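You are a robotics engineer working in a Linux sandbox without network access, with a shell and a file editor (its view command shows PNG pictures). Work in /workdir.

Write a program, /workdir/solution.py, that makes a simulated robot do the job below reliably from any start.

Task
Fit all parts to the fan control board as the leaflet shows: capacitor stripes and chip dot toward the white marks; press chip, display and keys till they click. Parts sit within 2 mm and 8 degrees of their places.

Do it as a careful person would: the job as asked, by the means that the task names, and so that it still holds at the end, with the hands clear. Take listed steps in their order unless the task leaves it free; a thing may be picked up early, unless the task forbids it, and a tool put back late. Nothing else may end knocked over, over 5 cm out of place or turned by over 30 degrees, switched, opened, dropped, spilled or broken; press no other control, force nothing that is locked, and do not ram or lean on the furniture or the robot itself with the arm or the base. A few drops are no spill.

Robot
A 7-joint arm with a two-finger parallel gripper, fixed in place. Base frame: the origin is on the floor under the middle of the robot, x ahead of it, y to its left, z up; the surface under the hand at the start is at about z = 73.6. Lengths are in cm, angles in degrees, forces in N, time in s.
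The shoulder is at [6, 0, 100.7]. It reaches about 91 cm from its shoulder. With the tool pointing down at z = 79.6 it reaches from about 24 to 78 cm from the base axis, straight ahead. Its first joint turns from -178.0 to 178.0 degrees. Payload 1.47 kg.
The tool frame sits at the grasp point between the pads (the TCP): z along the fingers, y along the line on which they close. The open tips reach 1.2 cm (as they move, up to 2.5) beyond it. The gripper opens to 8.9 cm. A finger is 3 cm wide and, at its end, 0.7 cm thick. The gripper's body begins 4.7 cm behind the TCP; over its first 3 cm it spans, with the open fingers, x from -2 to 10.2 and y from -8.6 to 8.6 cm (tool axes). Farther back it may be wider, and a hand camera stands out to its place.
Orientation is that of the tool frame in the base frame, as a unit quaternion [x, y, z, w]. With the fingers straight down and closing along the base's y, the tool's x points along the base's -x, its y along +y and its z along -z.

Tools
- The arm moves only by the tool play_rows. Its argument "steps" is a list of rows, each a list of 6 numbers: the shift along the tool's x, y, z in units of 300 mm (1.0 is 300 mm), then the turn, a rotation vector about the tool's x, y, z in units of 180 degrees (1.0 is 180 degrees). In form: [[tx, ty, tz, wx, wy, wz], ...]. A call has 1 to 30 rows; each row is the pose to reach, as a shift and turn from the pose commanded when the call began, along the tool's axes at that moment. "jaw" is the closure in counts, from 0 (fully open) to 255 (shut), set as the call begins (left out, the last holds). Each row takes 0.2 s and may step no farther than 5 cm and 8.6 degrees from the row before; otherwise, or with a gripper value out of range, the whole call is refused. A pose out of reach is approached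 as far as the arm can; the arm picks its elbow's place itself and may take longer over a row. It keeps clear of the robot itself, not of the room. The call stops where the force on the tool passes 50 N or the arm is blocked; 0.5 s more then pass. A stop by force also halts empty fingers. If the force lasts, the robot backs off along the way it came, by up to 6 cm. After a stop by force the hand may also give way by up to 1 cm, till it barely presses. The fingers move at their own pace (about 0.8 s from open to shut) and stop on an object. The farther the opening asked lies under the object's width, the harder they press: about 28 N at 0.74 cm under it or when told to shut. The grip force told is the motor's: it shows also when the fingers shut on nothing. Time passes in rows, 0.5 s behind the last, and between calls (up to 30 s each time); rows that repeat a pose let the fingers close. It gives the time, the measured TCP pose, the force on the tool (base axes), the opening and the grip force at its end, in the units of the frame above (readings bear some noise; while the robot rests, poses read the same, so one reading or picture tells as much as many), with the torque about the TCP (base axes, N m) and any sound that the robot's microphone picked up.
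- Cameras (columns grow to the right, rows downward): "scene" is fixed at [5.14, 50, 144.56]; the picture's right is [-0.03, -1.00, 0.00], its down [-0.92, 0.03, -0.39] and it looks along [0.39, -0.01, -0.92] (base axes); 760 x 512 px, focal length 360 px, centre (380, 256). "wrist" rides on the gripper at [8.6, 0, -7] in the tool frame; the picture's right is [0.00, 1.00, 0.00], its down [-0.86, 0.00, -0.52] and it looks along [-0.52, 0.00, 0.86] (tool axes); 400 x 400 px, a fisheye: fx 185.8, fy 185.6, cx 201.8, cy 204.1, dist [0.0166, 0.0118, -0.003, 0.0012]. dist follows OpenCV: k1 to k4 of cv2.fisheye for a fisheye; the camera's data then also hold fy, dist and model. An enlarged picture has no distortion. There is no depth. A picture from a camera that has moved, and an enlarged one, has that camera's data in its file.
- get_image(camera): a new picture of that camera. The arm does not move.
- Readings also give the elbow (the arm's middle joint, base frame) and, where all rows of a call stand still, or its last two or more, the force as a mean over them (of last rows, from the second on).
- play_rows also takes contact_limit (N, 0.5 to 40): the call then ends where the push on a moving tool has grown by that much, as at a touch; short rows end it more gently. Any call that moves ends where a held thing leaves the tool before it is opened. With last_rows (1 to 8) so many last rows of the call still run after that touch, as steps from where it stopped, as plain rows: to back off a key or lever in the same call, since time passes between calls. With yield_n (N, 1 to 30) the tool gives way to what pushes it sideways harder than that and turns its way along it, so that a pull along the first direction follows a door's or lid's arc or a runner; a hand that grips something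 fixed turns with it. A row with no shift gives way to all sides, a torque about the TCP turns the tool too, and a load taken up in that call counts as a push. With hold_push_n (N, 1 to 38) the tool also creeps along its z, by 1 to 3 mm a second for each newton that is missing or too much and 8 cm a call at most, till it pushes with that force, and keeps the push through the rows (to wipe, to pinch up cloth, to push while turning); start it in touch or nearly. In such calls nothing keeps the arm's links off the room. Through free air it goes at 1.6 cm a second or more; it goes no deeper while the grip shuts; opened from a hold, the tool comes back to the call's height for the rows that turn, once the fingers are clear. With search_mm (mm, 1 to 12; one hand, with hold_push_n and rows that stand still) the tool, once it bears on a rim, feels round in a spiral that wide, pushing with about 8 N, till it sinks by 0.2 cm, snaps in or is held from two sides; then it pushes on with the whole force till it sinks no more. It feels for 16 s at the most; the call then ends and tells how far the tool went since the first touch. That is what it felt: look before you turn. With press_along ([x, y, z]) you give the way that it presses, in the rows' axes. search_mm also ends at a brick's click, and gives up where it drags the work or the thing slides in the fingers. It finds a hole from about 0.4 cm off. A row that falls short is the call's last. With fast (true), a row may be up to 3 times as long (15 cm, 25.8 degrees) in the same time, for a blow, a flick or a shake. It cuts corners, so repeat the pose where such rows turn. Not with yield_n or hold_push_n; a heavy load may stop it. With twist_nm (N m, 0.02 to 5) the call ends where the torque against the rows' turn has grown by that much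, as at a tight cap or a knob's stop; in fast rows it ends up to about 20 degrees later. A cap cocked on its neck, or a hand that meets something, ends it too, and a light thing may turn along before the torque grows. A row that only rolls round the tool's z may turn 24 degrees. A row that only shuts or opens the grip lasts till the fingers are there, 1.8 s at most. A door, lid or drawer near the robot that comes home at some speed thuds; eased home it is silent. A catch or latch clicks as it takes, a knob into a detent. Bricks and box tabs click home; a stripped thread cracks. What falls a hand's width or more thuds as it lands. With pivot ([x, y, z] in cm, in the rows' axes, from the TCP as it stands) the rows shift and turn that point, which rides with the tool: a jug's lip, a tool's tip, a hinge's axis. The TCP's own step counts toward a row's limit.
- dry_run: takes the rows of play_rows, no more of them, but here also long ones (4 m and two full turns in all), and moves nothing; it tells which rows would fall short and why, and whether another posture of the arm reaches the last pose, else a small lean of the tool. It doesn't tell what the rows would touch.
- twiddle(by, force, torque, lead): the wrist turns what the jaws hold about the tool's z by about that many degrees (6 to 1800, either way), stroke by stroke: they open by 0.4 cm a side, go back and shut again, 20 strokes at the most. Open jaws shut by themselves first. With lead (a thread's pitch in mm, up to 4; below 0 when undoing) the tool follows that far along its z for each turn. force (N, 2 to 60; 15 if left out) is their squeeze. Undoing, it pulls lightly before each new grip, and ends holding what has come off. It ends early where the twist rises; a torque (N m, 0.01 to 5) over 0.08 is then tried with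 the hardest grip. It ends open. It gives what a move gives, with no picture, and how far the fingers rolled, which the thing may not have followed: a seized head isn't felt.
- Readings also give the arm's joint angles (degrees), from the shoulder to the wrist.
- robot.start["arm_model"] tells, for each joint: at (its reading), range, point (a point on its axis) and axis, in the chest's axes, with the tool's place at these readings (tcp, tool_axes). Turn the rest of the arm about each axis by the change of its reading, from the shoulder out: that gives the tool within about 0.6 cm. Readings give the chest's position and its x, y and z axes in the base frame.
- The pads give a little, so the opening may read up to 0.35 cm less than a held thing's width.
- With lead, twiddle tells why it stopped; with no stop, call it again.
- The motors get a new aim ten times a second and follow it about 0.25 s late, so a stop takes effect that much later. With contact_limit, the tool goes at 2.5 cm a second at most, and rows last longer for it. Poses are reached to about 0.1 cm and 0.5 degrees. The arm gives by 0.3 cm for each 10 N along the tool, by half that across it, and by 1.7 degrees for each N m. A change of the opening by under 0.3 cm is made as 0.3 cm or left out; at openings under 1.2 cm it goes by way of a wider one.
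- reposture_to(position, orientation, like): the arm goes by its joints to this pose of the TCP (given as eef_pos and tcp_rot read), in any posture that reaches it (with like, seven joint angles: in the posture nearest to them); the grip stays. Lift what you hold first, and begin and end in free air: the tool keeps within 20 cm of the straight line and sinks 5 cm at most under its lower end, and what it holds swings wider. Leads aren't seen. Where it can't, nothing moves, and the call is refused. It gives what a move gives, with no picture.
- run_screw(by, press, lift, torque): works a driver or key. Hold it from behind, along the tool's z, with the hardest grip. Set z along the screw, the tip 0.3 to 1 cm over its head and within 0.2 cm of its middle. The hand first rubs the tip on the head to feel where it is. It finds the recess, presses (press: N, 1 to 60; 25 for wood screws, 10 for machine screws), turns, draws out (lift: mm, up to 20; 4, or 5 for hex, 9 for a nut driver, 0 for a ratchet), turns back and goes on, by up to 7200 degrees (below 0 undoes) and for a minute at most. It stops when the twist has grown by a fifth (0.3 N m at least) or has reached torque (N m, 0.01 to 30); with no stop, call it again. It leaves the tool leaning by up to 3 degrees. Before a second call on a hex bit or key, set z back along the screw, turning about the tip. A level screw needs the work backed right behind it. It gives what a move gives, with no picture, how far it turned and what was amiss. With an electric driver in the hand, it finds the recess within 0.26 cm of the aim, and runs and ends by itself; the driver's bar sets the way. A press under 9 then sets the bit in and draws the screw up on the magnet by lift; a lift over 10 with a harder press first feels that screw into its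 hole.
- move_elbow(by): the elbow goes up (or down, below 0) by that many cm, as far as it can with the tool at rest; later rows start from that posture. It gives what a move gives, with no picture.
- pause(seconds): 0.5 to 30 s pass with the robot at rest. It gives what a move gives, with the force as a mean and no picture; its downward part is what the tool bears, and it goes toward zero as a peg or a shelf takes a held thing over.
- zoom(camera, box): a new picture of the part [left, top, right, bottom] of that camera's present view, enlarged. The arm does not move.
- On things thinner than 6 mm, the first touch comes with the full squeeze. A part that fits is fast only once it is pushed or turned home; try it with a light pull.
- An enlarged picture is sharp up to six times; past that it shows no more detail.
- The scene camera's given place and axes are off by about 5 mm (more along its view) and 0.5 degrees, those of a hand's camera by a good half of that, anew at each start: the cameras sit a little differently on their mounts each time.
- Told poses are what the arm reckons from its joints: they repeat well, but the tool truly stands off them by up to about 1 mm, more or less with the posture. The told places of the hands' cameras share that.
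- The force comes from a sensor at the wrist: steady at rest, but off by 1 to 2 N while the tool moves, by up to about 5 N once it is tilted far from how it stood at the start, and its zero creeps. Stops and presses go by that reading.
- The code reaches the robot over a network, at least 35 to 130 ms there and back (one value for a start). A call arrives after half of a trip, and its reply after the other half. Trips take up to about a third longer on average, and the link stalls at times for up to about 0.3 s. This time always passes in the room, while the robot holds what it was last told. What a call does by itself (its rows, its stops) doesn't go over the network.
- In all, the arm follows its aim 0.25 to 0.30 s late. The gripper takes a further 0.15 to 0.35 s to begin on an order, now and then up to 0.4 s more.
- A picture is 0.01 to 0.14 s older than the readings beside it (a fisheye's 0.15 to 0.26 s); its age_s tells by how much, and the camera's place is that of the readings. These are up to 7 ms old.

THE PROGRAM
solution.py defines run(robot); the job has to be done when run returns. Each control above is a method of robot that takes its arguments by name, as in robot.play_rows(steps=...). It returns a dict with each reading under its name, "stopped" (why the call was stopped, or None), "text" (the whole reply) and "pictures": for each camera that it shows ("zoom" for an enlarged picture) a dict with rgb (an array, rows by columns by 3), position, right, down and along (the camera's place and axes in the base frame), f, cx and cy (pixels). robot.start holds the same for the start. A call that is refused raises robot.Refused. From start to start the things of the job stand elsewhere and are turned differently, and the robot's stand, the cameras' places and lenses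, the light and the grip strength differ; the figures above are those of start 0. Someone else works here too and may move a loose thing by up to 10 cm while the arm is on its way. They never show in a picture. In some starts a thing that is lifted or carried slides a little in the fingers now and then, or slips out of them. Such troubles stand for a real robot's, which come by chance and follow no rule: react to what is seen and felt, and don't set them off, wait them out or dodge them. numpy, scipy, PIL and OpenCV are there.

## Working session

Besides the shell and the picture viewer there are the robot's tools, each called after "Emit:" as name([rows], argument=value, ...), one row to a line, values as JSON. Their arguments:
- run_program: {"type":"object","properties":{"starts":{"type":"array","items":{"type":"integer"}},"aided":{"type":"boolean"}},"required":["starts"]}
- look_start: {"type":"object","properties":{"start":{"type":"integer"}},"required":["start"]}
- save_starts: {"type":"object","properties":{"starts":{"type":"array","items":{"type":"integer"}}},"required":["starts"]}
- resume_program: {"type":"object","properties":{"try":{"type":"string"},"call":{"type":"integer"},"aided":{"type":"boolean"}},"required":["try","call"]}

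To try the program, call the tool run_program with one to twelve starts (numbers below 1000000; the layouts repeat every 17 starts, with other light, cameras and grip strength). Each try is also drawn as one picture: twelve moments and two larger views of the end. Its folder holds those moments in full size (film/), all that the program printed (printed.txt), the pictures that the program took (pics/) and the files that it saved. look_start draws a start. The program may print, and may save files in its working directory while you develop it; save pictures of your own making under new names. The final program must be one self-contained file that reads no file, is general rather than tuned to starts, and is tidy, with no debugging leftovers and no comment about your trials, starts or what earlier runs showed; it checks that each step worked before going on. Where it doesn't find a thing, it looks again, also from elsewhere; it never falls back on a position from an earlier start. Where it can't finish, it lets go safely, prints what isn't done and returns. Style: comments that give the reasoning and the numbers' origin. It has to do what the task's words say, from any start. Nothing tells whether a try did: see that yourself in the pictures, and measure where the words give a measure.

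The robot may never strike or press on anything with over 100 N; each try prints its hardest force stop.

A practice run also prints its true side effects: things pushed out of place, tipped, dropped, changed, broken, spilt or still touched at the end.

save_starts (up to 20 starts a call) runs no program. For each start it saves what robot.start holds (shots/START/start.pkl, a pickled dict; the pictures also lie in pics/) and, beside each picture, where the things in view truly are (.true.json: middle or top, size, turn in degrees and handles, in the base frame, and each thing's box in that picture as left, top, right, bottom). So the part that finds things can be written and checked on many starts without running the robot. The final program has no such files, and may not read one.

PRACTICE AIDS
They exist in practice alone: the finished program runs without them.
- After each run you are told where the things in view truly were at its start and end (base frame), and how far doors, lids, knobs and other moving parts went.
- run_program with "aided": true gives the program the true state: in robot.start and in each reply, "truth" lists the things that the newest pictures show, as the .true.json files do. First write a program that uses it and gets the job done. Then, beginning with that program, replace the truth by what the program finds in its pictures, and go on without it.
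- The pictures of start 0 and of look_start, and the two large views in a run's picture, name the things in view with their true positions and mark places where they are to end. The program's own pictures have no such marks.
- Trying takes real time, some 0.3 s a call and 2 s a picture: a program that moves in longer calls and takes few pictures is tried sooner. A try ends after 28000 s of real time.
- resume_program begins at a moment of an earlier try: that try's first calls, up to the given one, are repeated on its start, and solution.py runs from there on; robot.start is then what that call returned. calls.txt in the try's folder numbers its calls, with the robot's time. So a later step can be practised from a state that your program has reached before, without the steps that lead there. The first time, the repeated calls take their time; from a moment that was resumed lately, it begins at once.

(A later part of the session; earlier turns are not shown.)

```bash
cd /workdir && cat src/70_world.py src/80_lookout.py src/55_eyes.py src/62_board.py
```

```text
# ---------------------------------------------------------------------------
# What is known of the table
# ---------------------------------------------------------------------------

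class Thing:
    """A loose part. score: how well the pictures bore it out."""

    def __init__(self, score, shape, X, roll_known):
        self.score, self.shape, self.pose, self.roll_known = score, shape, X, roll_known

    @property
    def centre(self):
        return apply(self.pose, self.shape.middle)


class Patch:
    """Ground on which something may lie. cells: points over it. strength: its contrast."""

    def __init__(self, cells, strength=0.0):
        self.cells, self.strength = cells, strength
        self.centre = cells.mean(0) + 0.8 * UP
        self.radius = norm((cells - self.centre)[:, :2], axis=1).max() + 0.2

    def apart_from(self, things):
        """What the things leave unexplained, if a part could lie there: no patch or one."""
        bodies = Bodies([(thing.pose, thing.shape.hull) for thing in things])
        cells = self.cells[bodies.distance(self.cells + 0.55 * UP) > 0.6]
        return [Patch(cells, self.strength)] if len(cells) * CELL ** 2 > 0.6 else []


class World:
    def __init__(self, pads, board, leaflet, table):
        self.pads, self.board, self.leaflet, self.table = pads, board, leaflet, table
        self.clutter = []  # drums on the table over whatever else lies there
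        self.patches = []  # not yet looked at closely, likeliest first
        self.things = []
        self.fitted = []   # shapes, with their poses in the board's frame

    def set_height(self, height):
        for X, above in ((self.table, 0), (self.pads[0], 0), (self.pads[1], 0),
                         (self.board, BOARD_HEIGHT), (self.leaflet, LEAFLET_STANCE[2, 3])):
            X[2, 3] = height + above

    def grounds(self):
        """What parts may lie on."""
        return [(self.table, TABLE.hull), (self.board, BOARD.hull), *((X, PAD.hull) for X in self.pads)]

    def furniture(self, clutter=True):
        return (self.grounds() + [STAND, (self.leaflet, LEAFLET.hull),
                                  (self.leaflet @ inv(LEAFLET_STANCE), LEAFLET_STAND),
                                  (self.table, WALLS + self.clutter * clutter)]
                + [(self.board @ X, shape.hull) for shape, X in self.fitted])

    def bodies(self, but=None):
        return Bodies(self.furniture() + self.loose(but))

    def loose(self, but=None):
        return [(thing.pose, thing.shape.hull) for thing in self.things if thing is not but]

    def open_seats(self):
        return [(shape, place) for shape, place in SEATS
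                if not any(np.allclose(X[:3, 3], place) for _, X in self.fitted)]

    def missing(self):
        """How many parts are neither fitted nor found for sure."""
        return sum((Counter(shape for shape, _ in self.open_seats())
                    - Counter(thing.shape for thing in self.things if thing.score > SURE)).values())

    def patch_around(self, point, radius):
        cells = point + grid(spaced(radius, CELL), spaced(radius, CELL), [0])
        cells = cells[norm(cells - point, axis=1) < radius]
        return Patch(np.c_[cells[:, :2], self.floor(cells)])

    def floor(self, points):
        """Heights of the ground under the points."""
        points = np.reshape(points, (-1, 3))
        heights = np.full(len(points), self.table[2, 3])
        for X, solids in self.grounds()[1:]:
            top = solids[0]
            over = (np.abs(apply(inv(X), points)[:, :2]) < top.half[:2]).all(1)
            heights[over] = X[2, 3] + top.centre[2] + top.half[2]
        return heights


# ---------------------------------------------------------------------------
# Looking around
# ---------------------------------------------------------------------------

TABLE_HEIGHT = 73.6  # as the robot's description gives it; good to about 1 cm
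BARE_SPOT = (1.3, 3.6, 0)  # the transformer's place, the last on the board to be filled


class Lookout:
    """Moves the camera about and keeps the world up to date."""

    def __init__(self, arm, eyes):
        self.arm, self.eyes = arm, eyes
        self.world, self.calibrated = None, False
        self.lost_at = None  # where a part that has gone missing was last

    def go(self, tool):
        self.arm.travel(tool, self.world.bodies())

    def station(self, eye, point, **choices):
        """Takes the camera to the eye; tells whether it could."""
        tool = self.eyes.vantage(eye, point, self.world.bodies(), **choices)
        if tool is not None:
            self.go(tool)
        return tool is not None

    def wide_views(self, azimuths):
        """From 34 cm over the table and close to the robot, the hand is clear of everything."""
        views = []
        here = azimuth_of(self.arm.tool[:3, 3])
        for azimuth in sorted(azimuths, reverse=bool(here > np.mean(azimuths))):
            place = [*(SHOULDER + 38 * ring(azimuth))[:2], TABLE_HEIGHT + 34]
            self.arm.travel(pose(place, leaning(azimuth, 33)),
                            self.world.bodies() if self.world else Bodies([STAND]))
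            views.append(self.eyes.zoom([50, 0, 350, 300]))
        return views

    def find_furniture(self):
        height = self.world.table[2, 3] if self.world else TABLE_HEIGHT
        views = self.wide_views([-15, 30, 75])
        try:
            found = find_furniture(views, height)
        except Trouble:
            found = find_furniture(views + self.wide_views([-45, 10, 50, 100]), height)
        world = self.world = self.world or World(*found)
        world.pads, world.board, world.leaflet, world.table = found
        world.set_height(height if self.calibrated else world.board[2, 3] - BOARD_HEIGHT)

    def sight_holes(self):
        """Aligns the board to the holes that two views show; gives these sightings."""
        world = self.world
        centres = apply(world.board, [[-6, 0, 0], [6, 0, 0]])
        views = [self.eyes.look(centre, 6.0) for centre in centres]
        found = [find_holes(view, centre, 8.0) for view, centre in zip(views, centres)]
        yaws = np.add.outer([0, 180], np.arange(-3, 3.1, 0.5)).ravel()
        board, count = align_holes(world.board, np.vstack(found), 2.0, yaws)
        if count < 4:
            return []
        world.board = settle_board(board, np.vstack(found))
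        matches = [match_holes(board, holes, 0.24) for holes in found]
        return [(view, view.project(holes[near]), HOLES[which])
                for view, holes, (near, which) in zip(views, found, matches)]

    def locate_board(self):
        """Finds the board by its holes from above, also if it was moved; gives the sightings."""
        world = self.world
        for x in (0, 0, -6, 6):
            if self.station(apply(world.board, [x, 0, 22]), world.board[:3, 3]):
                sightings = self.sight_holes()
                if sightings:
                    return sightings
            if self.station(apply(world.board, [x, 0, 36]), world.board[:3, 3]):
                height = world.table[2, 3]
                world.board = find_board([self.eyes.look(world.board[:3, 3], 28)],
                                         raised(world.board, -BOARD_HEIGHT))
                world.set_height(height)
        raise Trouble("the board's holes are not in sight")

    def track_board(self, spot, held=(), reach=0.7):
        """Corrects the board's pose by the open holes that are in sight near a spot on it.

        Tells whether it still stands about where it stood.
        """
        world, arm = self.world, self.arm
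        camera = arm.tool @ MOUNT
        holes = apply(world.board, HOLES)
        screens = Bodies([*world.furniture(), *held, (arm.tool, sum(hand_solids(arm.width)[:2], []))])
        ways = holes - camera[:3, 3]
        holes = holes[~screens.hide(camera[:3, 3], holes + 0.25 * UP, 0.2)
                      & (angle_between(ways, camera[:3, 2]) < 48) & (angle_between(ways, -UP) < 62)]
        target = apply(world.board, [*spot[:2], 0])
        if len(holes) > 1:
            nearest = holes[norm(holes - target, axis=1).argmin()]
            holes = holes[norm(holes - nearest, axis=1) < 6]
            centre = (holes.min(0) + holes.max(0)) / 2
            half = norm(holes - centre, axis=1).max() + 1.2
            found = find_holes(self.eyes.look(centre, half), centre, half + 1)
            board, count = align_holes(world.board, found, reach, (0, -1.5, 1.5, -3, 3))
            if count >= max(2, 0.3 * len(holes), 0.7 * len(found)):
                world.board = settle_board(board, found)
                return True
        return False

    def feel_height(self):
        """Sets all heights by touching the bare board with the shut fingers."""
        arm, spot = self.arm, apply(self.world.board, BARE_SPOT)
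        self.go(pose(spot + UP * (tip_reach(0) + 3), leaning(azimuth_of(spot))))
        if not self.track_board(BARE_SPOT, reach=1.3):
            raise Trouble("the board is not where it was seen")
        arm.set_width(0)
        arm.shift(-1.8 * UP)
        touched, height = arm.touch(-2.7 * UP), arm.tip[2]
        arm.shift(5 * UP)
        arm.set_width(FULL_WIDTH)
        if not touched:
            raise Trouble("the fingers did not meet the board")
        self.world.set_height(height - BOARD_HEIGHT)

    def calibrate(self):
        """Finds the board exactly, the camera's mounting error and its colour cast."""
        world, sightings = self.world, []
        first = self.locate_board()
        world.board = resect_board(first, world.board)
        world.set_height(world.board[2, 3] - BOARD_HEIGHT)
        self.feel_height()
        # Turning the hand parts the camera's offset from the board's; two heights give its tilt.
        for twist, x, height in ((-150, 3, 18), (-75, -4, 27), (0, 4, 18), (75, 4, 27), (150, -3, 18)):
            if self.station(apply(world.board, [x, 0, height]), world.board[:3, 3], twists=[twist]):
                sightings += self.sight_holes()
        if len(sightings) < 6:
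            raise Trouble("too few views of the board's holes")
        error, world.board = adjust_camera(sightings, world.board)
        self.eyes.error = self.eyes.error @ error
        whites = []
        for view, _, _ in sightings:
            view.set_camera(view.camera @ error)
            marks = apply(world.board, WHITE_MARKS)
            whites.append(sample(view.rgb, view.project(marks)[None])[0][view.shows(marks)])
        whites = np.vstack(whites)
        # The darkest marks are those least likely to be burnt out.
        white = np.median(whites[whites.sum(1) <= np.percentile(whites.sum(1), 30)], 0)
        self.eyes.gains *= white.mean() / white
        self.calibrated = True

    def scan(self, y):
        """Views of the table at about 10 pixels per cm, from a row of stations over it."""
        bench, views = bench_frame(self.world.pads), []
        for x in np.arange(-40, 41, 20) * (1 if apply(inv(bench), self.arm.tip)[0] < 0 else -1):
            for back in (0, 8, 16):
                if self.station(apply(bench, [x, y - back, 38]), apply(bench, [x, y + 22, 0])):
                    views += [self.eyes.zoom([u, v, u + 105, v + 105])
                              for u, v in product((52, 148, 244), (50, 146))]
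                    break
        return views

    def survey(self, rows=(0,)):
        """Maps what lies about. Parts that still lie where they lay stay known."""
        world = self.world
        ahead = azimuth_of(world.board[:3, 3])
        world.clutter = find_clutter(self.wide_views([ahead - 30, ahead + 5, ahead + 40]), world)
        views = [view for y in rows for view in self.scan(y)]
        slack = [1, 1, 0.01, 0.01, 0.01, 3]
        world.pads = [refine(PAD, X, views, slack, reach=0.4) for X in world.pads]
        world.leaflet = refine(LEAFLET, world.leaflet, views, slack, reach=0.6)
        world.set_height(world.table[2, 3])
        patches = find_patches(views, world, on_board=self.lost_at is not None)
        world.things = [thing for thing in world.things if any(
            norm((patch.cells - thing.centre)[:, :2], axis=1).min() < 0.5 for patch in patches)]
        centre, spread = (world.board[:3, 3], 50) if self.lost_at is None else (self.lost_at, 20)
        world.patches = sorted(
            (rest for patch in patches for rest in patch.apart_from(world.things)),
            key=lambda p: -p.strength / (1 + (norm((p.centre - centre)[:2]) / spread) ** 4))[:45]

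    def close_views(self, patch, others=(), turned=0):
        """Views of a patch from above and from two sides, and of other patches on the way."""
        point, bodies = patch.centre, self.world.bodies()
        probes = point + ring(np.arange(0, 360, 60)) * 0.6 * patch.radius
        ways = [UP] + [UP * np.cos(np.radians(tilt)) + side * np.sin(np.radians(tilt))
                       for tilt in (20, 30, 42)
                       for side in ring(azimuth_of(point) + turned + np.arange(0, 360, 30))]
        hidden = [bodies.hide(point + 21 * way, probes, -0.1).mean() for way in ways]
        views, used = {p: [] for p in (patch, *others)}, []

        def merit(k):
            apart = min([angle_between(ways[k], way) for way in used], default=0)
            spread = sum(angle_between(ways[k], way) for way in used)
            return apart + 0.3 * spread - 0.3 * angle_between(ways[k], UP) - 80 * hidden[k]

        for _ in range(3):
            for k, distance in product(sorted(range(len(ways)), key=merit, reverse=True), (21, 28)):
                tool = self.eyes.vantage(point + distance * ways[k], point, bodies)
                if tool is not None:
                    self.go(tool)
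                    used.append(ways[k])
                    for p in views:
                        if self.eyes.frames(tool, p.centre):
                            views[p].append(self.eyes.look(p.centre, p.radius + 1.3))
                    break
        return views

    def inspect(self, patch, others=()):
        """Looks closely at a patch, and at others near it; gives the parts that were found."""
        world, found = self.world, []
        shapes = list(dict(world.open_seats()))
        for place, views in self.close_views(patch, others).items():
            if place is not patch and len(views) < 3:
                continue
            world.patches = [p for p in world.patches if p is not place]
            floors = [(height, abs(height - world.table[2, 3] - PAD.height) < 0.1)
                      for height in np.unique(place.cells[:, 2].round(3))]
            rests = place.apart_from(world.things) if views else []
            while rests and len(world.things) < 2 * len(SEATS):
                rest = rests.pop()
                match = identify(views, rest.cells, floors, world.bodies(), shapes)
                if 0.8 * LIKELY < match.score < SURE and len(views) < 4:
                    views += self.close_views(rest, turned=75)[rest]
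                    match = identify(views, rest.cells, floors, world.bodies(), shapes)
                if match.score > LIKELY:
                    found.append(Thing(*match))
                    world.things.append(found[-1])
                    rests = rest.apart_from(world.things) if rest.strength else []
        return found

    def find(self, shape):
        """A loose part of a shape. All others are identified too, as they may be in the way."""
        world = self.world
        for rows in ((), (0,), (-15, 0, 18)):
            if rows:
                self.find_furniture()
                self.locate_board()
                self.survey(rows)
            while world.patches and world.missing():
                likely = world.patches[:world.missing() + 2]
                patch = min(likely[:world.missing()], key=lambda p: norm(p.centre - self.arm.tip))
                world.patches.remove(patch)
                self.inspect(patch, [p for p in likely if 0 < norm(p.centre - patch.centre) < 6])
            things = [thing for thing in world.things if thing.shape is shape]
            if things:
                world.patches = []
                # A lying part needs the more room at the board, so it goes first.
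                return min(things, key=lambda thing: (thing.score < SURE, thing.pose[2, 2] > 0.9))
        raise Trouble(f"no {shape.name} is in sight")


class Eyes:
    """The wrist camera, with its mounting error and colour cast taken out once known."""

    SHARPEST = 33  # half the side of the box that is enlarged six times

    def __init__(self, arm):
        self.arm = arm
        self.lens = arm.robot.get_image(camera="wrist")["pictures"]["wrist"]
        self.error, self.gains = pose(), np.ones(3, np.float32)

    def zoom(self, corners):
        self.arm.settle()
        corners = np.clip(np.round(corners), 0, 400).astype(int).tolist()
        picture = self.arm.robot.zoom(camera="wrist", box=corners)["pictures"]["zoom"]
        ends, gripper, _ = hand_solids(self.arm.width)
        return View(picture["rgb"] * self.gains, picture, camera_pose(picture) @ self.error,
                    Bodies([(self.arm.tool, ends + gripper)]))

    def frames(self, tool, point):
        """Whether the camera has the point well inside its picture, above the finger tips."""
        u, v = to_pixels(self.lens, apply(inv(tool @ MOUNT), point)) - 200
        return v < 0 and np.hypot(u, v) < 155

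    def look(self, point, half):
        """An enlarged view that reaches at least half (cm) to each side of a point."""
        p = apply(inv(self.arm.tool @ MOUNT @ self.error), point)
        reach = max(self.SHARPEST, self.lens["f"] * np.arctan(half / norm(p)))
        centre = np.clip(to_pixels(self.lens, p), 10, 390)
        return self.zoom(np.r_[centre - reach, centre + reach])

    def vantage(self, eye, point, bodies, twists=(0, 45, -45, 90, -90, 140, -140)):
        """A free tool pose that puts the camera at the eye with the point in view, or None."""
        for twist, lean in product(twists, (0, 15, 30, 45)):
            axes = leaning(azimuth_of(point), lean, twist)
            tool = pose(eye - axes @ MOUNT[:3, 3], axes)
            if self.frames(tool, point):
                joints, strain = best_posture(tool)
                if strain < 1.5 and self.arm.gap(bodies, joints) > 2.0:
                    return tool
        return None


# ---------------------------------------------------------------------------
# The board's holes: the finest marks there are, for the board's pose and the camera's
# ---------------------------------------------------------------------------

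def find_holes(view, centre, half):
    """Places, on the level of the centre, of dark dots (0.24 cm) in bright rings (0.38 cm)."""
    scale, n = 40, 11
    flat = view.from_above(centre, half, scale)
    radius = np.hypot(*np.mgrid[-n:n + 1, -n:n + 1]) / scale
    pattern = blur(np.select([radius < 0.12, radius < 0.19], [0, 1], 0.45).astype(np.float32), 1.2)
    match = cv2.matchTemplate(flat.rgb[..., 1].copy(), pattern, cv2.TM_CCOEFF_NORMED)
    match = np.pad(match, n)
    peaks = (match == ndimage.maximum_filter(match, 9)) & (match > 0.7)
    found = []
    for i, j in np.argwhere(peaks & ndimage.minimum_filter(flat.valid, n)):
        cuts = (match[i, j - 1:j + 2], match[i - 1:i + 2, j])
        found.append(np.add([j, i], [(c - a) / (2 * (2 * b - a - c) + 1e-6) for a, b, c in cuts]))
    return flat.on_plane(np.reshape(found, (-1, 2)), centre[2])


def match_holes(board, found, within=0.15):
    """Which of the found holes lie on one of the board's, and on which."""
    gaps = norm(found[:, None] - apply(board, HOLES), axis=2)
    near = gaps.min(1) < within
    return near, gaps.argmin(1)[near]


def align_holes(board, found, reach, yaws=(0,)):
    """The board's pose, shifted within reach and turned by one of the yaws, that explains
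    most of the holes found; and how many it explains."""
    best = (0.0, board)
    for yaw in yaws:
        shifts = (found[:, None] - apply(board @ spin(yaw), HOLES)).reshape(-1, 3)
        shifts = shifts[norm(shifts, axis=1) < reach]
        for votes in np.exp(-(norm(shifts[:, None] - shifts, axis=2) / 0.15) ** 2):
            shift = votes @ shifts / votes.sum()
            score = votes.sum() - 0.5 * norm(shift) / reach
            if score > best[0]:
                best = score, pose(shift) @ board @ spin(yaw)
    return best[1], match_holes(best[1], found)[0].sum()


def settle_board(board, found):
    """The board's place and yaw by least squares; a few close holes barely move the yaw."""
    near, which = match_holes(board, found)
    holes = apply(board, HOLES[which])
    old, new = holes.mean(0), found[near].mean(0)
    a, b = holes - old, found[near] - new
    yaw = np.degrees(np.cross(a, b)[:, 2].sum() / ((a * a).sum() + 5))
    return pose(new) @ spin(yaw) @ pose(-old) @ board


def resect_board(sightings, board):
    """The board's pose, its height too, that explains holes seen from one place."""
    def misses(x):
        return np.concatenate([(view.project(apply(board @ pose(x[:3]) @ spin(x[3]), holes))
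                                - pixels).ravel() for view, pixels, holes in sightings])

    x = least_squares(misses, np.zeros(4), loss="soft_l1").x
    return board @ pose(x[:3]) @ spin(x[3])


def adjust_camera(sightings, board):
    """The camera's mounting error and the board's pose that explain holes seen from all sides.

    The board's height has to be known: from above, it looks the same as the camera's.
    """
    def unpack(x):
        return pose(x[:3], rot(x[3:6])), board @ pose([*x[6:8], 0], rot(x[8:]))

    def misses(x):
        error, B = unpack(x)
        return np.concatenate([(to_pixels(view.lens, apply(inv(view.camera @ error) @ B, holes))
                                - pixels).ravel() for view, pixels, holes in sightings]
                              + [2 * x[:6], 100 * x[8:10]])

    x = least_squares(misses, np.zeros(11), loss="soft_l1").x
    x[8:10] = 0
    return unpack(x)
```

```bash
cd /workdir && cat src/82_grips.py dev/hook.py dev/res.py dev/ed.py dev/lg.sh
```

```text
# ---------------------------------------------------------------------------
# Choosing grips. A lying part is taken with the hand leaning one way and stood up with it
# leaning the other way; where no grip suits both ends, the part is set down in between.
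# ---------------------------------------------------------------------------

PLAY = 0.35        # least room between an open finger and the part
CLEARANCE = 0.13   # least room between a finger and anything else
HOVER = 5.0        # height from which the hand goes straight down
STEEPEST_LEAN = 66  # beyond this the wrist meets the table
TRANSFER = 2.0     # cost of picking a part up once more
Grip = namedtuple("Grip", "cost tool width")  # tool: its pose in the part's frame
# A pose of the part, and for each grip direction how deep the fingers can go and at what cost.
Place = namedtuple("Place", "pose depths costs")


@lru_cache(maxsize=4)
class Grips:
    """All ways to pinch a shape: directions x offsets across the fingers x depths of the tips.

    Offsets and depths count from the part's middle.
    """

    OFFSETS, DEPTHS = np.arange(-1.2, 1.21, 0.3), np.arange(-1.2, 1.31, 0.05)

    def __init__(self, shape, roll):
        """roll: the direction of the first closing axis, which is free on a round part."""
        self.shape = shape
        points = np.vstack([surface(s, 0.25) for s in shape.hull]) - shape.middle
        frames = [leaning(roll + 90 + a) for a in range(0, 180, 15 if shape.round else 90)]
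        rows = []
        for frame in frames + [turns(2, roll) @ turns(0, 90)] * bool(shape.foot == 0):
            axes, along = frame @ turns(1, np.arange(0, 360, 5)), points @ frame[:, 1]
            width, contacts = np.ptp(along), points[along > along.max() - 0.04]
            if shape.round and frame[2, 1] < 0.5:
                width = 2 * shape.half[0]
                contacts = grid([0], [0], np.linspace(-0.5, 0.5, 12) * shape.height)
            rows.append((axes, self.hold_costs(contacts, axes), np.full(len(axes), width)))
        self.axes, self.costs, self.widths = map(np.concatenate, zip(*rows))
        self.least = np.minimum.accumulate(self.costs, axis=2)

    def hold_costs(self, contacts, axes):
        """A deep bite keeps the part from slipping out, a wide contact keeps it from turning."""
        across, deep = ((contacts @ axes[..., k].T)[..., None, None] for k in (0, 2))
        insets = np.minimum(np.float32(FINGER_WIDTH / 2 - np.abs(across - self.OFFSETS[:, None])),
                            np.float32(self.DEPTHS - deep)) - PAD_SETBACK
        shares = np.clip(insets / 0.15 + 0.5, 1e-6, 1)
        means = np.tensordot(shares / shares.sum(0), np.c_[contacts, (contacts ** 2).sum(1)], (0, 0))
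        spread = np.sqrt(np.abs(means[..., 3] - (means[..., :3] ** 2).sum(-1)))
        off_centre = np.einsum("nkdi,ni->nkd", means[..., :3], axes[..., 0]) - self.OFFSETS[:, None]
        bite = insets.max(0)
        costs = (0.1 / np.clip(bite, 0.01, 0.9) ** 2 + 0.3 / (np.minimum(spread, 0.7) + 0.1)
                 + 0.2 * off_centre ** 2 + 0.1 * self.DEPTHS)
        return np.where(bite > 0.13, costs, np.inf)

    def place(self, X, floor, bodies=None, easy_lean=65):
        """How deep the fingers can go with the part at X; a lean of easy_lean costs one."""
        middle, axes = apply(X, self.shape.middle), X[:3, :3] @ self.axes
        lean = angle_between(axes[..., 2], -UP)
        x, y, z = axes[:, 2].T[..., None]
        outer = self.widths[:, None] / 2 + PLAY + FINGER_END
        room = (middle[2] - floor - CLEARANCE + x * self.OFFSETS
                - np.abs(x) * FINGER_WIDTH / 2 - np.abs(y) * outer)
        able = (lean < STEEPEST_LEAN) & (np.abs(y[:, 0]) < 0.55)
        depths = np.where(able[:, None], room / np.maximum(-z, 0.1), -9)
        if bodies:
            # Grid points just inside the bodies stand for them, each as a ball that fills them.
            points = grid(spaced(4.5, 0.25), spaced(4.5, 0.25), np.arange(0.12, 4.5, 0.25))
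            points[:, 2] += floor - middle[2]
            inside = -bodies.distance(points + middle, 0.5)
            shell = (inside > 0) & (inside < 0.26)
            points, margin = points[shell], inside[shell] + CLEARANCE
            for n in np.flatnonzero(able):
                across, out, deep = (points @ axes[n]).T
                out = np.abs(out) - self.widths[n] / 2
                # The finger grows thicker 1.7 and 3.6 cm behind its tip.
                behind = np.select([out < -margin] + [out < PLAY + t + margin for t in (0.7, 1.15, 2.4)],
                                   [99, 0, 1.7, 3.6], 99)
                hit = np.abs(across - self.OFFSETS[:, None]) < FINGER_WIDTH / 2 + margin
                depths[n] = np.minimum(depths[n], np.where(hit, deep + behind - margin, 9).min(1, initial=9))
        return Place(X, depths, (lean / easy_lean) ** 2 + 4 * y[:, 0] ** 2)

    def between(self, a, b):
        """The grips that the fingers have room for at both places, cheapest first."""
        last = np.searchsorted(self.DEPTHS, np.minimum(a.depths, b.depths)) - 1
        costs = np.take_along_axis(self.least, last[..., None], 2)[..., 0]
        costs = np.where(last < 0, np.inf, costs + (a.costs + b.costs)[:, None])
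        for n in np.argsort(costs.min(1))[:np.isfinite(costs).any(1).sum()]:
            k, width = costs[n].argmin(), self.widths[n]
            depth = self.DEPTHS[self.costs[n, k, :last[n, k] + 1].argmin()]
            tool = (pose(self.shape.middle, self.axes[n])
                    @ pose([self.OFFSETS[k], 0, depth - tip_reach(width)]))
            for side in (0, 180):
                yield Grip(costs[n, k], tool @ spin(side), width)


def effort(tool, width, bodies):
    """The strain of working at a tool pose and above it; infinite if the arm can't."""
    total, postures = 0.0, []
    for T in (tool, raised(tool, HOVER)):
        joints, strain = best_posture(T)
        if np.isinf(strain):
            return np.inf
        gap = body_gap(bodies, T, width + 2 * PLAY, joints)
        if gap < 0.4 or finger_gap(bodies, T, width + 2 * PLAY) < -0.05:
            return np.inf
        total += 0.4 * strain + 0.2 / gap
        postures.append(joints[3:])
    return total if np.ptp(postures, axis=0).max() < 40 else np.inf


class Planner:
    """Plans the next move of one loose part toward its seat."""

    def __init__(self, world, thing, seat):
        self.world, self.thing, self.bodies = world, thing, world.bodies(but=thing)
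        self.floor = world.floor(thing.centre)[0]
        shape, X = thing.shape, thing.pose
        roll = round(heading(X[2]) + 90) if shape.round and abs(X[2, 2]) < 0.98 else 0
        self.grips = Grips(shape, roll)
        self.seats = [world.board @ pose(seat) @ spin(a) for a in range(0, 360, shape.period or 90)]
        # A drum lies on any line of its side; those under a closing axis are the useful ones.
        self.rests = [X @ spin(heading(X[2]) - 15 * round(heading(X[2]) / 15) - roll)
                      if shape.round and abs(X[2, 2]) < 0.1 else X
                      for X, upset in shape.rests if upset > 9.5 or shape.round]
        if shape is BUZZER:
            self.rests.append(pose(UP * PIN_LENGTH))  # from there it only tips onto its rim

    def best_grip(self, a, b, fixed):
        """The best grip between two places; the arm is only tried at the fixed ones."""
        best = Grip(np.inf, None, None)
        ground = Bodies([(pose(), TABLE.hull)])
        for grip in self.grips.between(a, b):
            if grip.cost + 0.2 >= best.cost:
                break
            cost = grip.cost
            for place in (a, b):
                tool = place.pose @ grip.tool
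                if any(place is other for other in fixed):
                    cost += effort(tool, grip.width, self.bodies) if cost < best.cost else 0
                elif ground.distance(apply(tool, hand_points(4.0)[1])).min() < 0.8:
                    cost = np.inf
            best = min(best, grip._replace(cost=cost), key=lambda entry: entry.cost)
        return best

    def plan(self):
        """The grip to take, and the pose to set the part down in (None: it goes to its seat).

        The smallest parts can only be turned over if they are let go a little above the table.
        """
        return self.search(0.0) or self.search(0.7) or self.haul()

    def search(self, drop):
        thing, grips = self.thing, self.grips
        start = grips.place(thing.pose, self.floor, self.bodies)
        lift = 0.1 * (thing.shape in CLICKING)  # these are let go before they are home
        fixed = [start] + [grips.place(raised(X, lift), self.world.board[2, 3], self.bodies, 38)
                           for X in self.seats]
        sources = fixed + [grips.place(X, 0.0) for X in self.rests]
        places = fixed + [grips.place(raised(X, drop), 0.0) for X in self.rests]
        first_rest = len(fixed)

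        @lru_cache(maxsize=None)
        def hoped(i, j):
            return next(grips.between(sources[i], places[j]), Grip(np.inf, None, None)).cost

        @lru_cache(maxsize=None)
        def proven(i, j):
            return self.best_grip(sources[i], places[j], fixed)

        # Best first: a way is costed by the fingers alone, and by the arm only once it leads.
        queue = [(0.0, False, (0,))]
        for _ in range(400):
            if not queue:
                break
            cost, checked, way = heappop(queue)
            legs = list(zip(way, way[1:]))
            if np.isinf(cost):
                break
            if not 0 < way[-1] < first_rest:
                for j in range(1 if legs or thing.roll_known else first_rest,
                               len(places) if len(legs) < 2 else first_rest):
                    heappush(queue, (cost + TRANSFER + hoped(way[-1], j), False, (*way, j)))
            elif not checked:
                heappush(queue, (sum(TRANSFER + proven(*leg).cost for leg in legs), True, way))
            elif len(legs) == 1:
                return proven(*legs[0]), None
            else:
                target = self.stage(places[way[1]].pose, [proven(*leg) for leg in legs[:2]])
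                if target is not None:
                    return proven(*legs[0]), target
        return None

    def pinches(self):
        """Grips with level jaws on whatever faces, edges or rims lie opposite each other."""
        thing = self.thing
        shape, room = thing.shape, thing.centre[2] - self.floor - CLEARANCE
        points = np.vstack([surface(s, 0.12) for s in shape.hull])
        on_pin, points = points[:, 2] < -0.1, apply(thing.pose, points) - thing.centre
        first = heading(thing.pose[:3, np.abs(thing.pose[2, :3]).argmin()])
        for azimuth, lean, offset, short in product(
                first + np.arange(0, 360, 10), range(0, 51, 5), Grips.OFFSETS, (0, 0.3, 0.6)):
            axes = leaning(azimuth, lean)
            x, _, z = axes[2]
            depth = (room + x * (offset - FINGER_WIDTH / 2)) / -z - short
            across, out, deep = (points @ axes).T
            inset = np.minimum(FINGER_WIDTH / 2 - np.abs(across - offset), depth - deep)
            low, high = out[inset > -0.15].min(initial=0), out[inset > -0.15].max(initial=0)
            a, b = ((np.abs(out - end) < 0.03) & (inset > 0.25) for end in (low, high))
            if a.any() and b.any() and high - low > 1:
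                skew = np.hypot(across[a, None] - across[b], deep[a, None] - deep[b]).min()
                cost = (10 * skew / (high - low) + 0.4 / min(inset[a].max(), inset[b].max())
                        + 0.5 * abs(across[a | b].mean()) + on_pin[a | b].any() + (lean / 65) ** 2)
                tool = (inv(thing.pose) @ pose(thing.centre, axes)
                        @ pose([offset, (low + high) / 2, depth - tip_reach(high - low)]))
                yield from (Grip(cost, tool @ spin(side), high - low) for side in (0, 180))

    def haul(self):
        """A part that lies too far out or too hemmed in is first fetched, as it lies, to an open spot."""
        thing, best = self.thing, Grip(7.0, None, None)
        for grip in sorted(self.pinches(), key=lambda entry: entry.cost):
            if grip.cost < best.cost:
                cost = grip.cost + effort(thing.pose @ grip.tool, grip.width, self.bodies)
                best = min(best, grip._replace(cost=cost), key=lambda entry: entry.cost)
        target = self.stage(raised(thing.pose, -self.floor), [best]) if best.width else None
        if target is None:
            raise Trouble(f"no grip suits the {thing.shape.name}")
        return best, target

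    @cached_property
    def free_spots(self):
        """Open places on the table, well within reach and away from its edge, best first."""
        world = self.world
        spots = table_plan(world, 2.0)[3:-3, 3:-3].reshape(-1, 3)
        reach = norm((spots - SHOULDER)[:, :2], axis=1)
        spots = spots[(reach > 36) & (reach < 66)]
        above = Bodies(world.furniture()[1:] + world.loose(but=self.thing))
        room = above.distance(spots + 0.3 * UP, 8.0)
        merit = room - 0.08 * norm(spots - self.thing.centre, axis=1) - 99 * (room < 3.5)
        found = []
        while len(found) < 10 and merit.max() > -50:
            found.append(spots[merit.argmax()])
            merit[norm(spots - found[-1], axis=1) < 6] = -99
        return found

    def stage(self, rest, grips):
        """A pose on the table, in the given rest, at which the arm can work with all the grips."""
        best = (np.inf, None)
        for rank, spot in enumerate(self.free_spots):
            for yaw in range(0, 360, 20):
                X = spin(yaw) @ rest
                X[:3, 3] += spot - apply(X, self.thing.shape.middle) * [1, 1, 0]
                cost = 0.1 * rank
                for grip in grips:
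                    cost += effort(X @ grip.tool, grip.width + 1, self.bodies) if cost < best[0] else 0
                best = min(best, (cost, X), key=lambda entry: entry[0])
            if best[0] < 0.1 * rank + 0.5 * len(grips):
                break
        return best[1]
# ---- dev hook
import builtins, pickle, time, traceback, sys
np.set_printoptions(precision=2,suppress=True,linewidth=200)
_t0=time.time(); _S=dict(clock=0,n=0,calls=0,truth={},tag='')
def log(*a):
    with open('log.txt','a') as f: builtins.print(f"[{_S['calls']} {_S['clock']:.0f}s/{time.time()-_t0:.0f} v{_S['n']}]",*[round(float(x),2) if isinstance(x,(float,np.floating)) else x for x in a],file=f)
def print(*a): log('PRINT',*a); builtins.print(*a)
class Spy:
    def __init__(s,r): s._r=r; s.start=r.start; s.Refused=r.Refused
    def __getattr__(s,k):
        f=getattr(s._r,k)
        def g(**kw):
            try: r=f(**kw)
            except s.Refused as e: log('REFUSED',k,e,np.array(kw.get('like',[])),np.array(kw.get('position',[]))); raise
            _S['calls']+=1
            _S['clock']=r.get('clock',_S['clock'])
            if r.get('truth'): _S['truth']=r['truth']
            if k=='reposture_to' and np.abs(np.array(r['joint angles'])-kw['like']).max()>12: log('POSTURE',np.array(kw['like']),r['joint angles'])
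            if r.get('heard') or (r.get('stopped') and 'as much as was asked' not in r['stopped']): log('   ',k,'heard',r.get('heard'),'stopped',r.get('stopped'))
            return r
        return g
_zoom=Eyes.zoom
def _z(self,c):
    v=_zoom(self,c); p={k:x for k,x in v.lens.items() if k!='rgb'}; fr=sys._getframe(1)
    while fr.f_code.co_name in('z','look','<listcomp>','<genexpr>'): fr=fr.f_back
    p.update(png=cv2.imencode('.png',v.lens['rgb'])[1].tobytes(),T=self.arm.tool,width=self.arm.width,q=self.arm.joints,error=self.error,gains=self.gains.copy(),truth=_S['truth'],tag=_S['tag'])
    pickle.dump(p,open(f"{_S['n']:03d}_{fr.f_code.co_name}.pkl",'wb')); v.n=_S['n']; _S['v']=v; _S['n']+=1; return v
Eyes.zoom=_z
def dump_world(w,name,**more):
    pickle.dump(dict(pads=w.pads,board=w.board,leaflet=w.leaflet,table=w.table,clutter=[tuple(s) for s in w.clutter],fitted=[(s.name,X) for s,X in w.fitted],things=[(t.score,t.shape.name,t.pose,t.roll_known) for t in w.things],patches=[(p.cells,p.strength) for p in w.patches],**more),open(name+'.pk','wb'))
TN={'round buzzer':BUZZER,'terminal strip':TERMINAL,'blue relay':RELAY,'small purple capacitor':PURPLE,'tall brown capacitor':BROWN,'copper choke':CHOKE,'yellow filter capacitor':YELLOW,'grey motor capacitor':GREY,'finned board cooler':COOLER,'small transformer':TRANSFORMER,'long chip':CHIP,'two-digit display':DISPLAY,'cream key cap':WHITE_KEY,'red key cap':RED_KEY}
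def truth(shape,X,F=None):
    """true centre less the centre at F (or X); tilt; yaw less F's"""
    F=X if F is None else F; m=UP*(shape.height+shape.foot)/2; T=[t for t in _S['truth'] if TN.get(t['name']) is shape]
    if not T: return 'T-'
    t=min(T,key=lambda t:norm(apply(X,m)-t['centre']))
    return f"T{t['centre']-apply(F,m)} tilt {t.get('tilt')}/{angle_between(F[:3,2],UP):.0f} yaw {wrap(t.get('yaw',0)-heading(F[:3,0])):.0f}"
def trace(cls,name,pre=None,post=None):
    f=getattr(cls,name)
    def g(*a,**k):
        if pre: pre(*a,**k)
        r=f(*a,**k)
        if post: post(r,*a,**k)
        return r
    setattr(cls,name,g)
def _fit(s,shape,place): log('=====',shape.name,place); dump_world(s.world,f"w{_S['calls']:04d}",error=s.eyes.error,gains=s.eyes.gains)
trace(Fitter,'fit',_fit)
def _plan(r,s):
    g,X=r; t=s.thing; tool=t.pose@g.tool; dump_world(s.world,f"p{_S['calls']:04d}",k=s.world.things.index(t))
    log(f"  plan r{norm((t.centre-SHOULDER)[:2]):.0f} t{angle_between(t.pose[:3,2],UP):.0f} ->",'seat' if X is None else f"t{angle_between(X[:3,2],UP):.0f} {X[:3,3]}",f"c{g.cost:.1f} w{g.width:.1f} lean{angle_between(tool[:3,2],-UP):.0f}/{angle_between(((pose() if X is None else X)@g.tool)[:3,2],-UP):.0f} tip{apply(g.tool,UP*tip_reach(g.width)).round(1)} y{g.tool[:3,1]}")
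trace(Planner,'plan',None,_plan)
def _c0(s,t): _S['X0']=t.pose
def _c1(r,s,t): log('  confirm',t.centre-apply(_S['X0'],t.shape.middle),'rate',_S['rate'],truth(t.shape,t.pose))
trace(Handler,'confirm',_c0,_c1)
_rate=rate
def rate(*a): _S['rate']=_rate(*a); return _S['rate']
def _l0(s,*a,**k): _S['G0']=s.grip.tool
def _l1(r,s,*a,**k):
    sh=s.thing.shape; X0=s.arm.tool@inv(_S['G0']); X=s.load_pose; A=sliding_axes(s.arm.tool)
    pickle.dump(dict(shape=sh.name,X0=X0,X=X,view=_S['n']-1,a=a,k=k),open(f"h{_S['n']-1:03d}.pk",'wb'))
    log('  load',(apply(X,sh.middle)-apply(X0,sh.middle))@A,(rotvec(X@inv(X0))@A).round(),'w',s.arm.width,s.arm.grip_force,'sup',mean_support(sh,X,[_S['v']],None),truth(sh,X))
trace(Handler,'look_at_load',_l0,_l1)
def _t0_(s,*a,**k): _S['B0']=s.world.board.copy()
def _t1(r,s,spot=(0,0,0),*a,**k): log('  board',bool(r),apply(s.world.board,spot)-apply(_S['B0'],spot),rotvec(s.world.board@inv(_S['B0']))[2])
trace(Lookout,'track_board',_t0_,_t1); trace(Lookout,'locate_board',_t0_,_t1)
def _sv(r,s,*a): log('survey',len(s.world.patches),'patches',len(s.world.things),'things'); dump_world(s.world,f"s{_S['calls']:04d}")
trace(Lookout,'survey',None,_sv)
_identify=identify
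def identify(views,cells,floors,others,shapes):
    m=_identify(views,cells,floors,others,shapes)
    pickle.dump(dict(views=[v.n for v in views],cells=cells,floors=floors,others=others.__dict__,m=(m.score,m.shape and m.shape.name,m.pose,m.roll_known)),open(f"i{views[0].n:03d}_{len(views)}_{len(cells)}.pk",'wb'))
    log(' id',[v.n for v in views],cells.mean(0),m.score,*((m.shape.name,m.roll_known,truth(m.shape,m.pose)) if m.shape else ()))
    return m
_run=run
def run(robot):
    try: _run(Spy(robot))
    except Exception: log(traceback.format_exc()); builtins.print('CRASH')
    log('end')
_adj=adjust_camera
def adjust_camera(s,b):
    e,B=_adj(s,b)
    log('camera',e[:3,3],rotvec(e),'board',B[:3,3],heading(B[:3,0]),'holes',[len(x[1]) for x in s],'miss',np.array([np.median(norm(to_pixels(v.lens,apply(inv(v.camera@e)@B,h))-p,axis=1))/v.scale(B[:3,3]) for v,p,h in s if len(p)]))
    return e,B
def _resume(self):
    d=pickle.load(open(open('/workdir/dev/resume.txt').read().strip(),'rb')); BY={s.name:s for s in PARTS}
    w=World(d['pads'],d['board'],d['leaflet'],d['table']); w.clutter=[Solid(*s) for s in d['clutter']]; w.fitted=[(BY[s],X) for s,X in d['fitted']]
    w.things=[Thing(a,BY[b],c,e) for a,b,c,e in d['things']]; w.patches=[Patch(*p) for p in d['patches']]
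    self.world,self.calibrated=w,True; self.eyes.error,self.eyes.gains=d['error'],d['gains']
    for k in('find_furniture','calibrate','survey'): setattr(self,k,lambda k=k:delattr(self,k))
trace(Lookout,'__init__',None,lambda r,s,*a:_resume(s))
def sub(f,*pairs):
    import glob
    f=glob.glob('/workdir/src/'+f+'*')[0] if f[0].isdigit() else '/workdir/'+f
    s=open(f).read()
    for a,b in zip(pairs[::2],pairs[1::2]):
        if '...>' in a:
            h,t=a.split('...>'); assert s.count(h)==1,(f,h,s.count(h)); i=s.index(h); j=s.index(t,i+len(h))+len(t) if t else len(s); s=s[:i]+b+s[j:]
        else:
            assert s.count(a)==1,(f,a,s.count(a)); s=s.replace(a,b)
    open(f,'w').write(s)
#!/bin/bash
# lg.sh RUN from to [pattern]
sed -n "$2,$3p" /workdir/runs/$1/log.txt | grep -v -e POSTURE -e 'heard None stopped.*sank' | grep -E "${4:-.}" | sed -E 's/ [0-9]+s\/[0-9]+ / /; s/; the commanded pose.*//; s/stopped in row [0-9]+: //; s/it sank and bears again, or is held from two sides/SANK/; s/  +/ /g; s/\[ /[/g; s/ \]/]/g; s/(^|[^0-9])0\./\1./g' | cut -c1-${5:-140}
```

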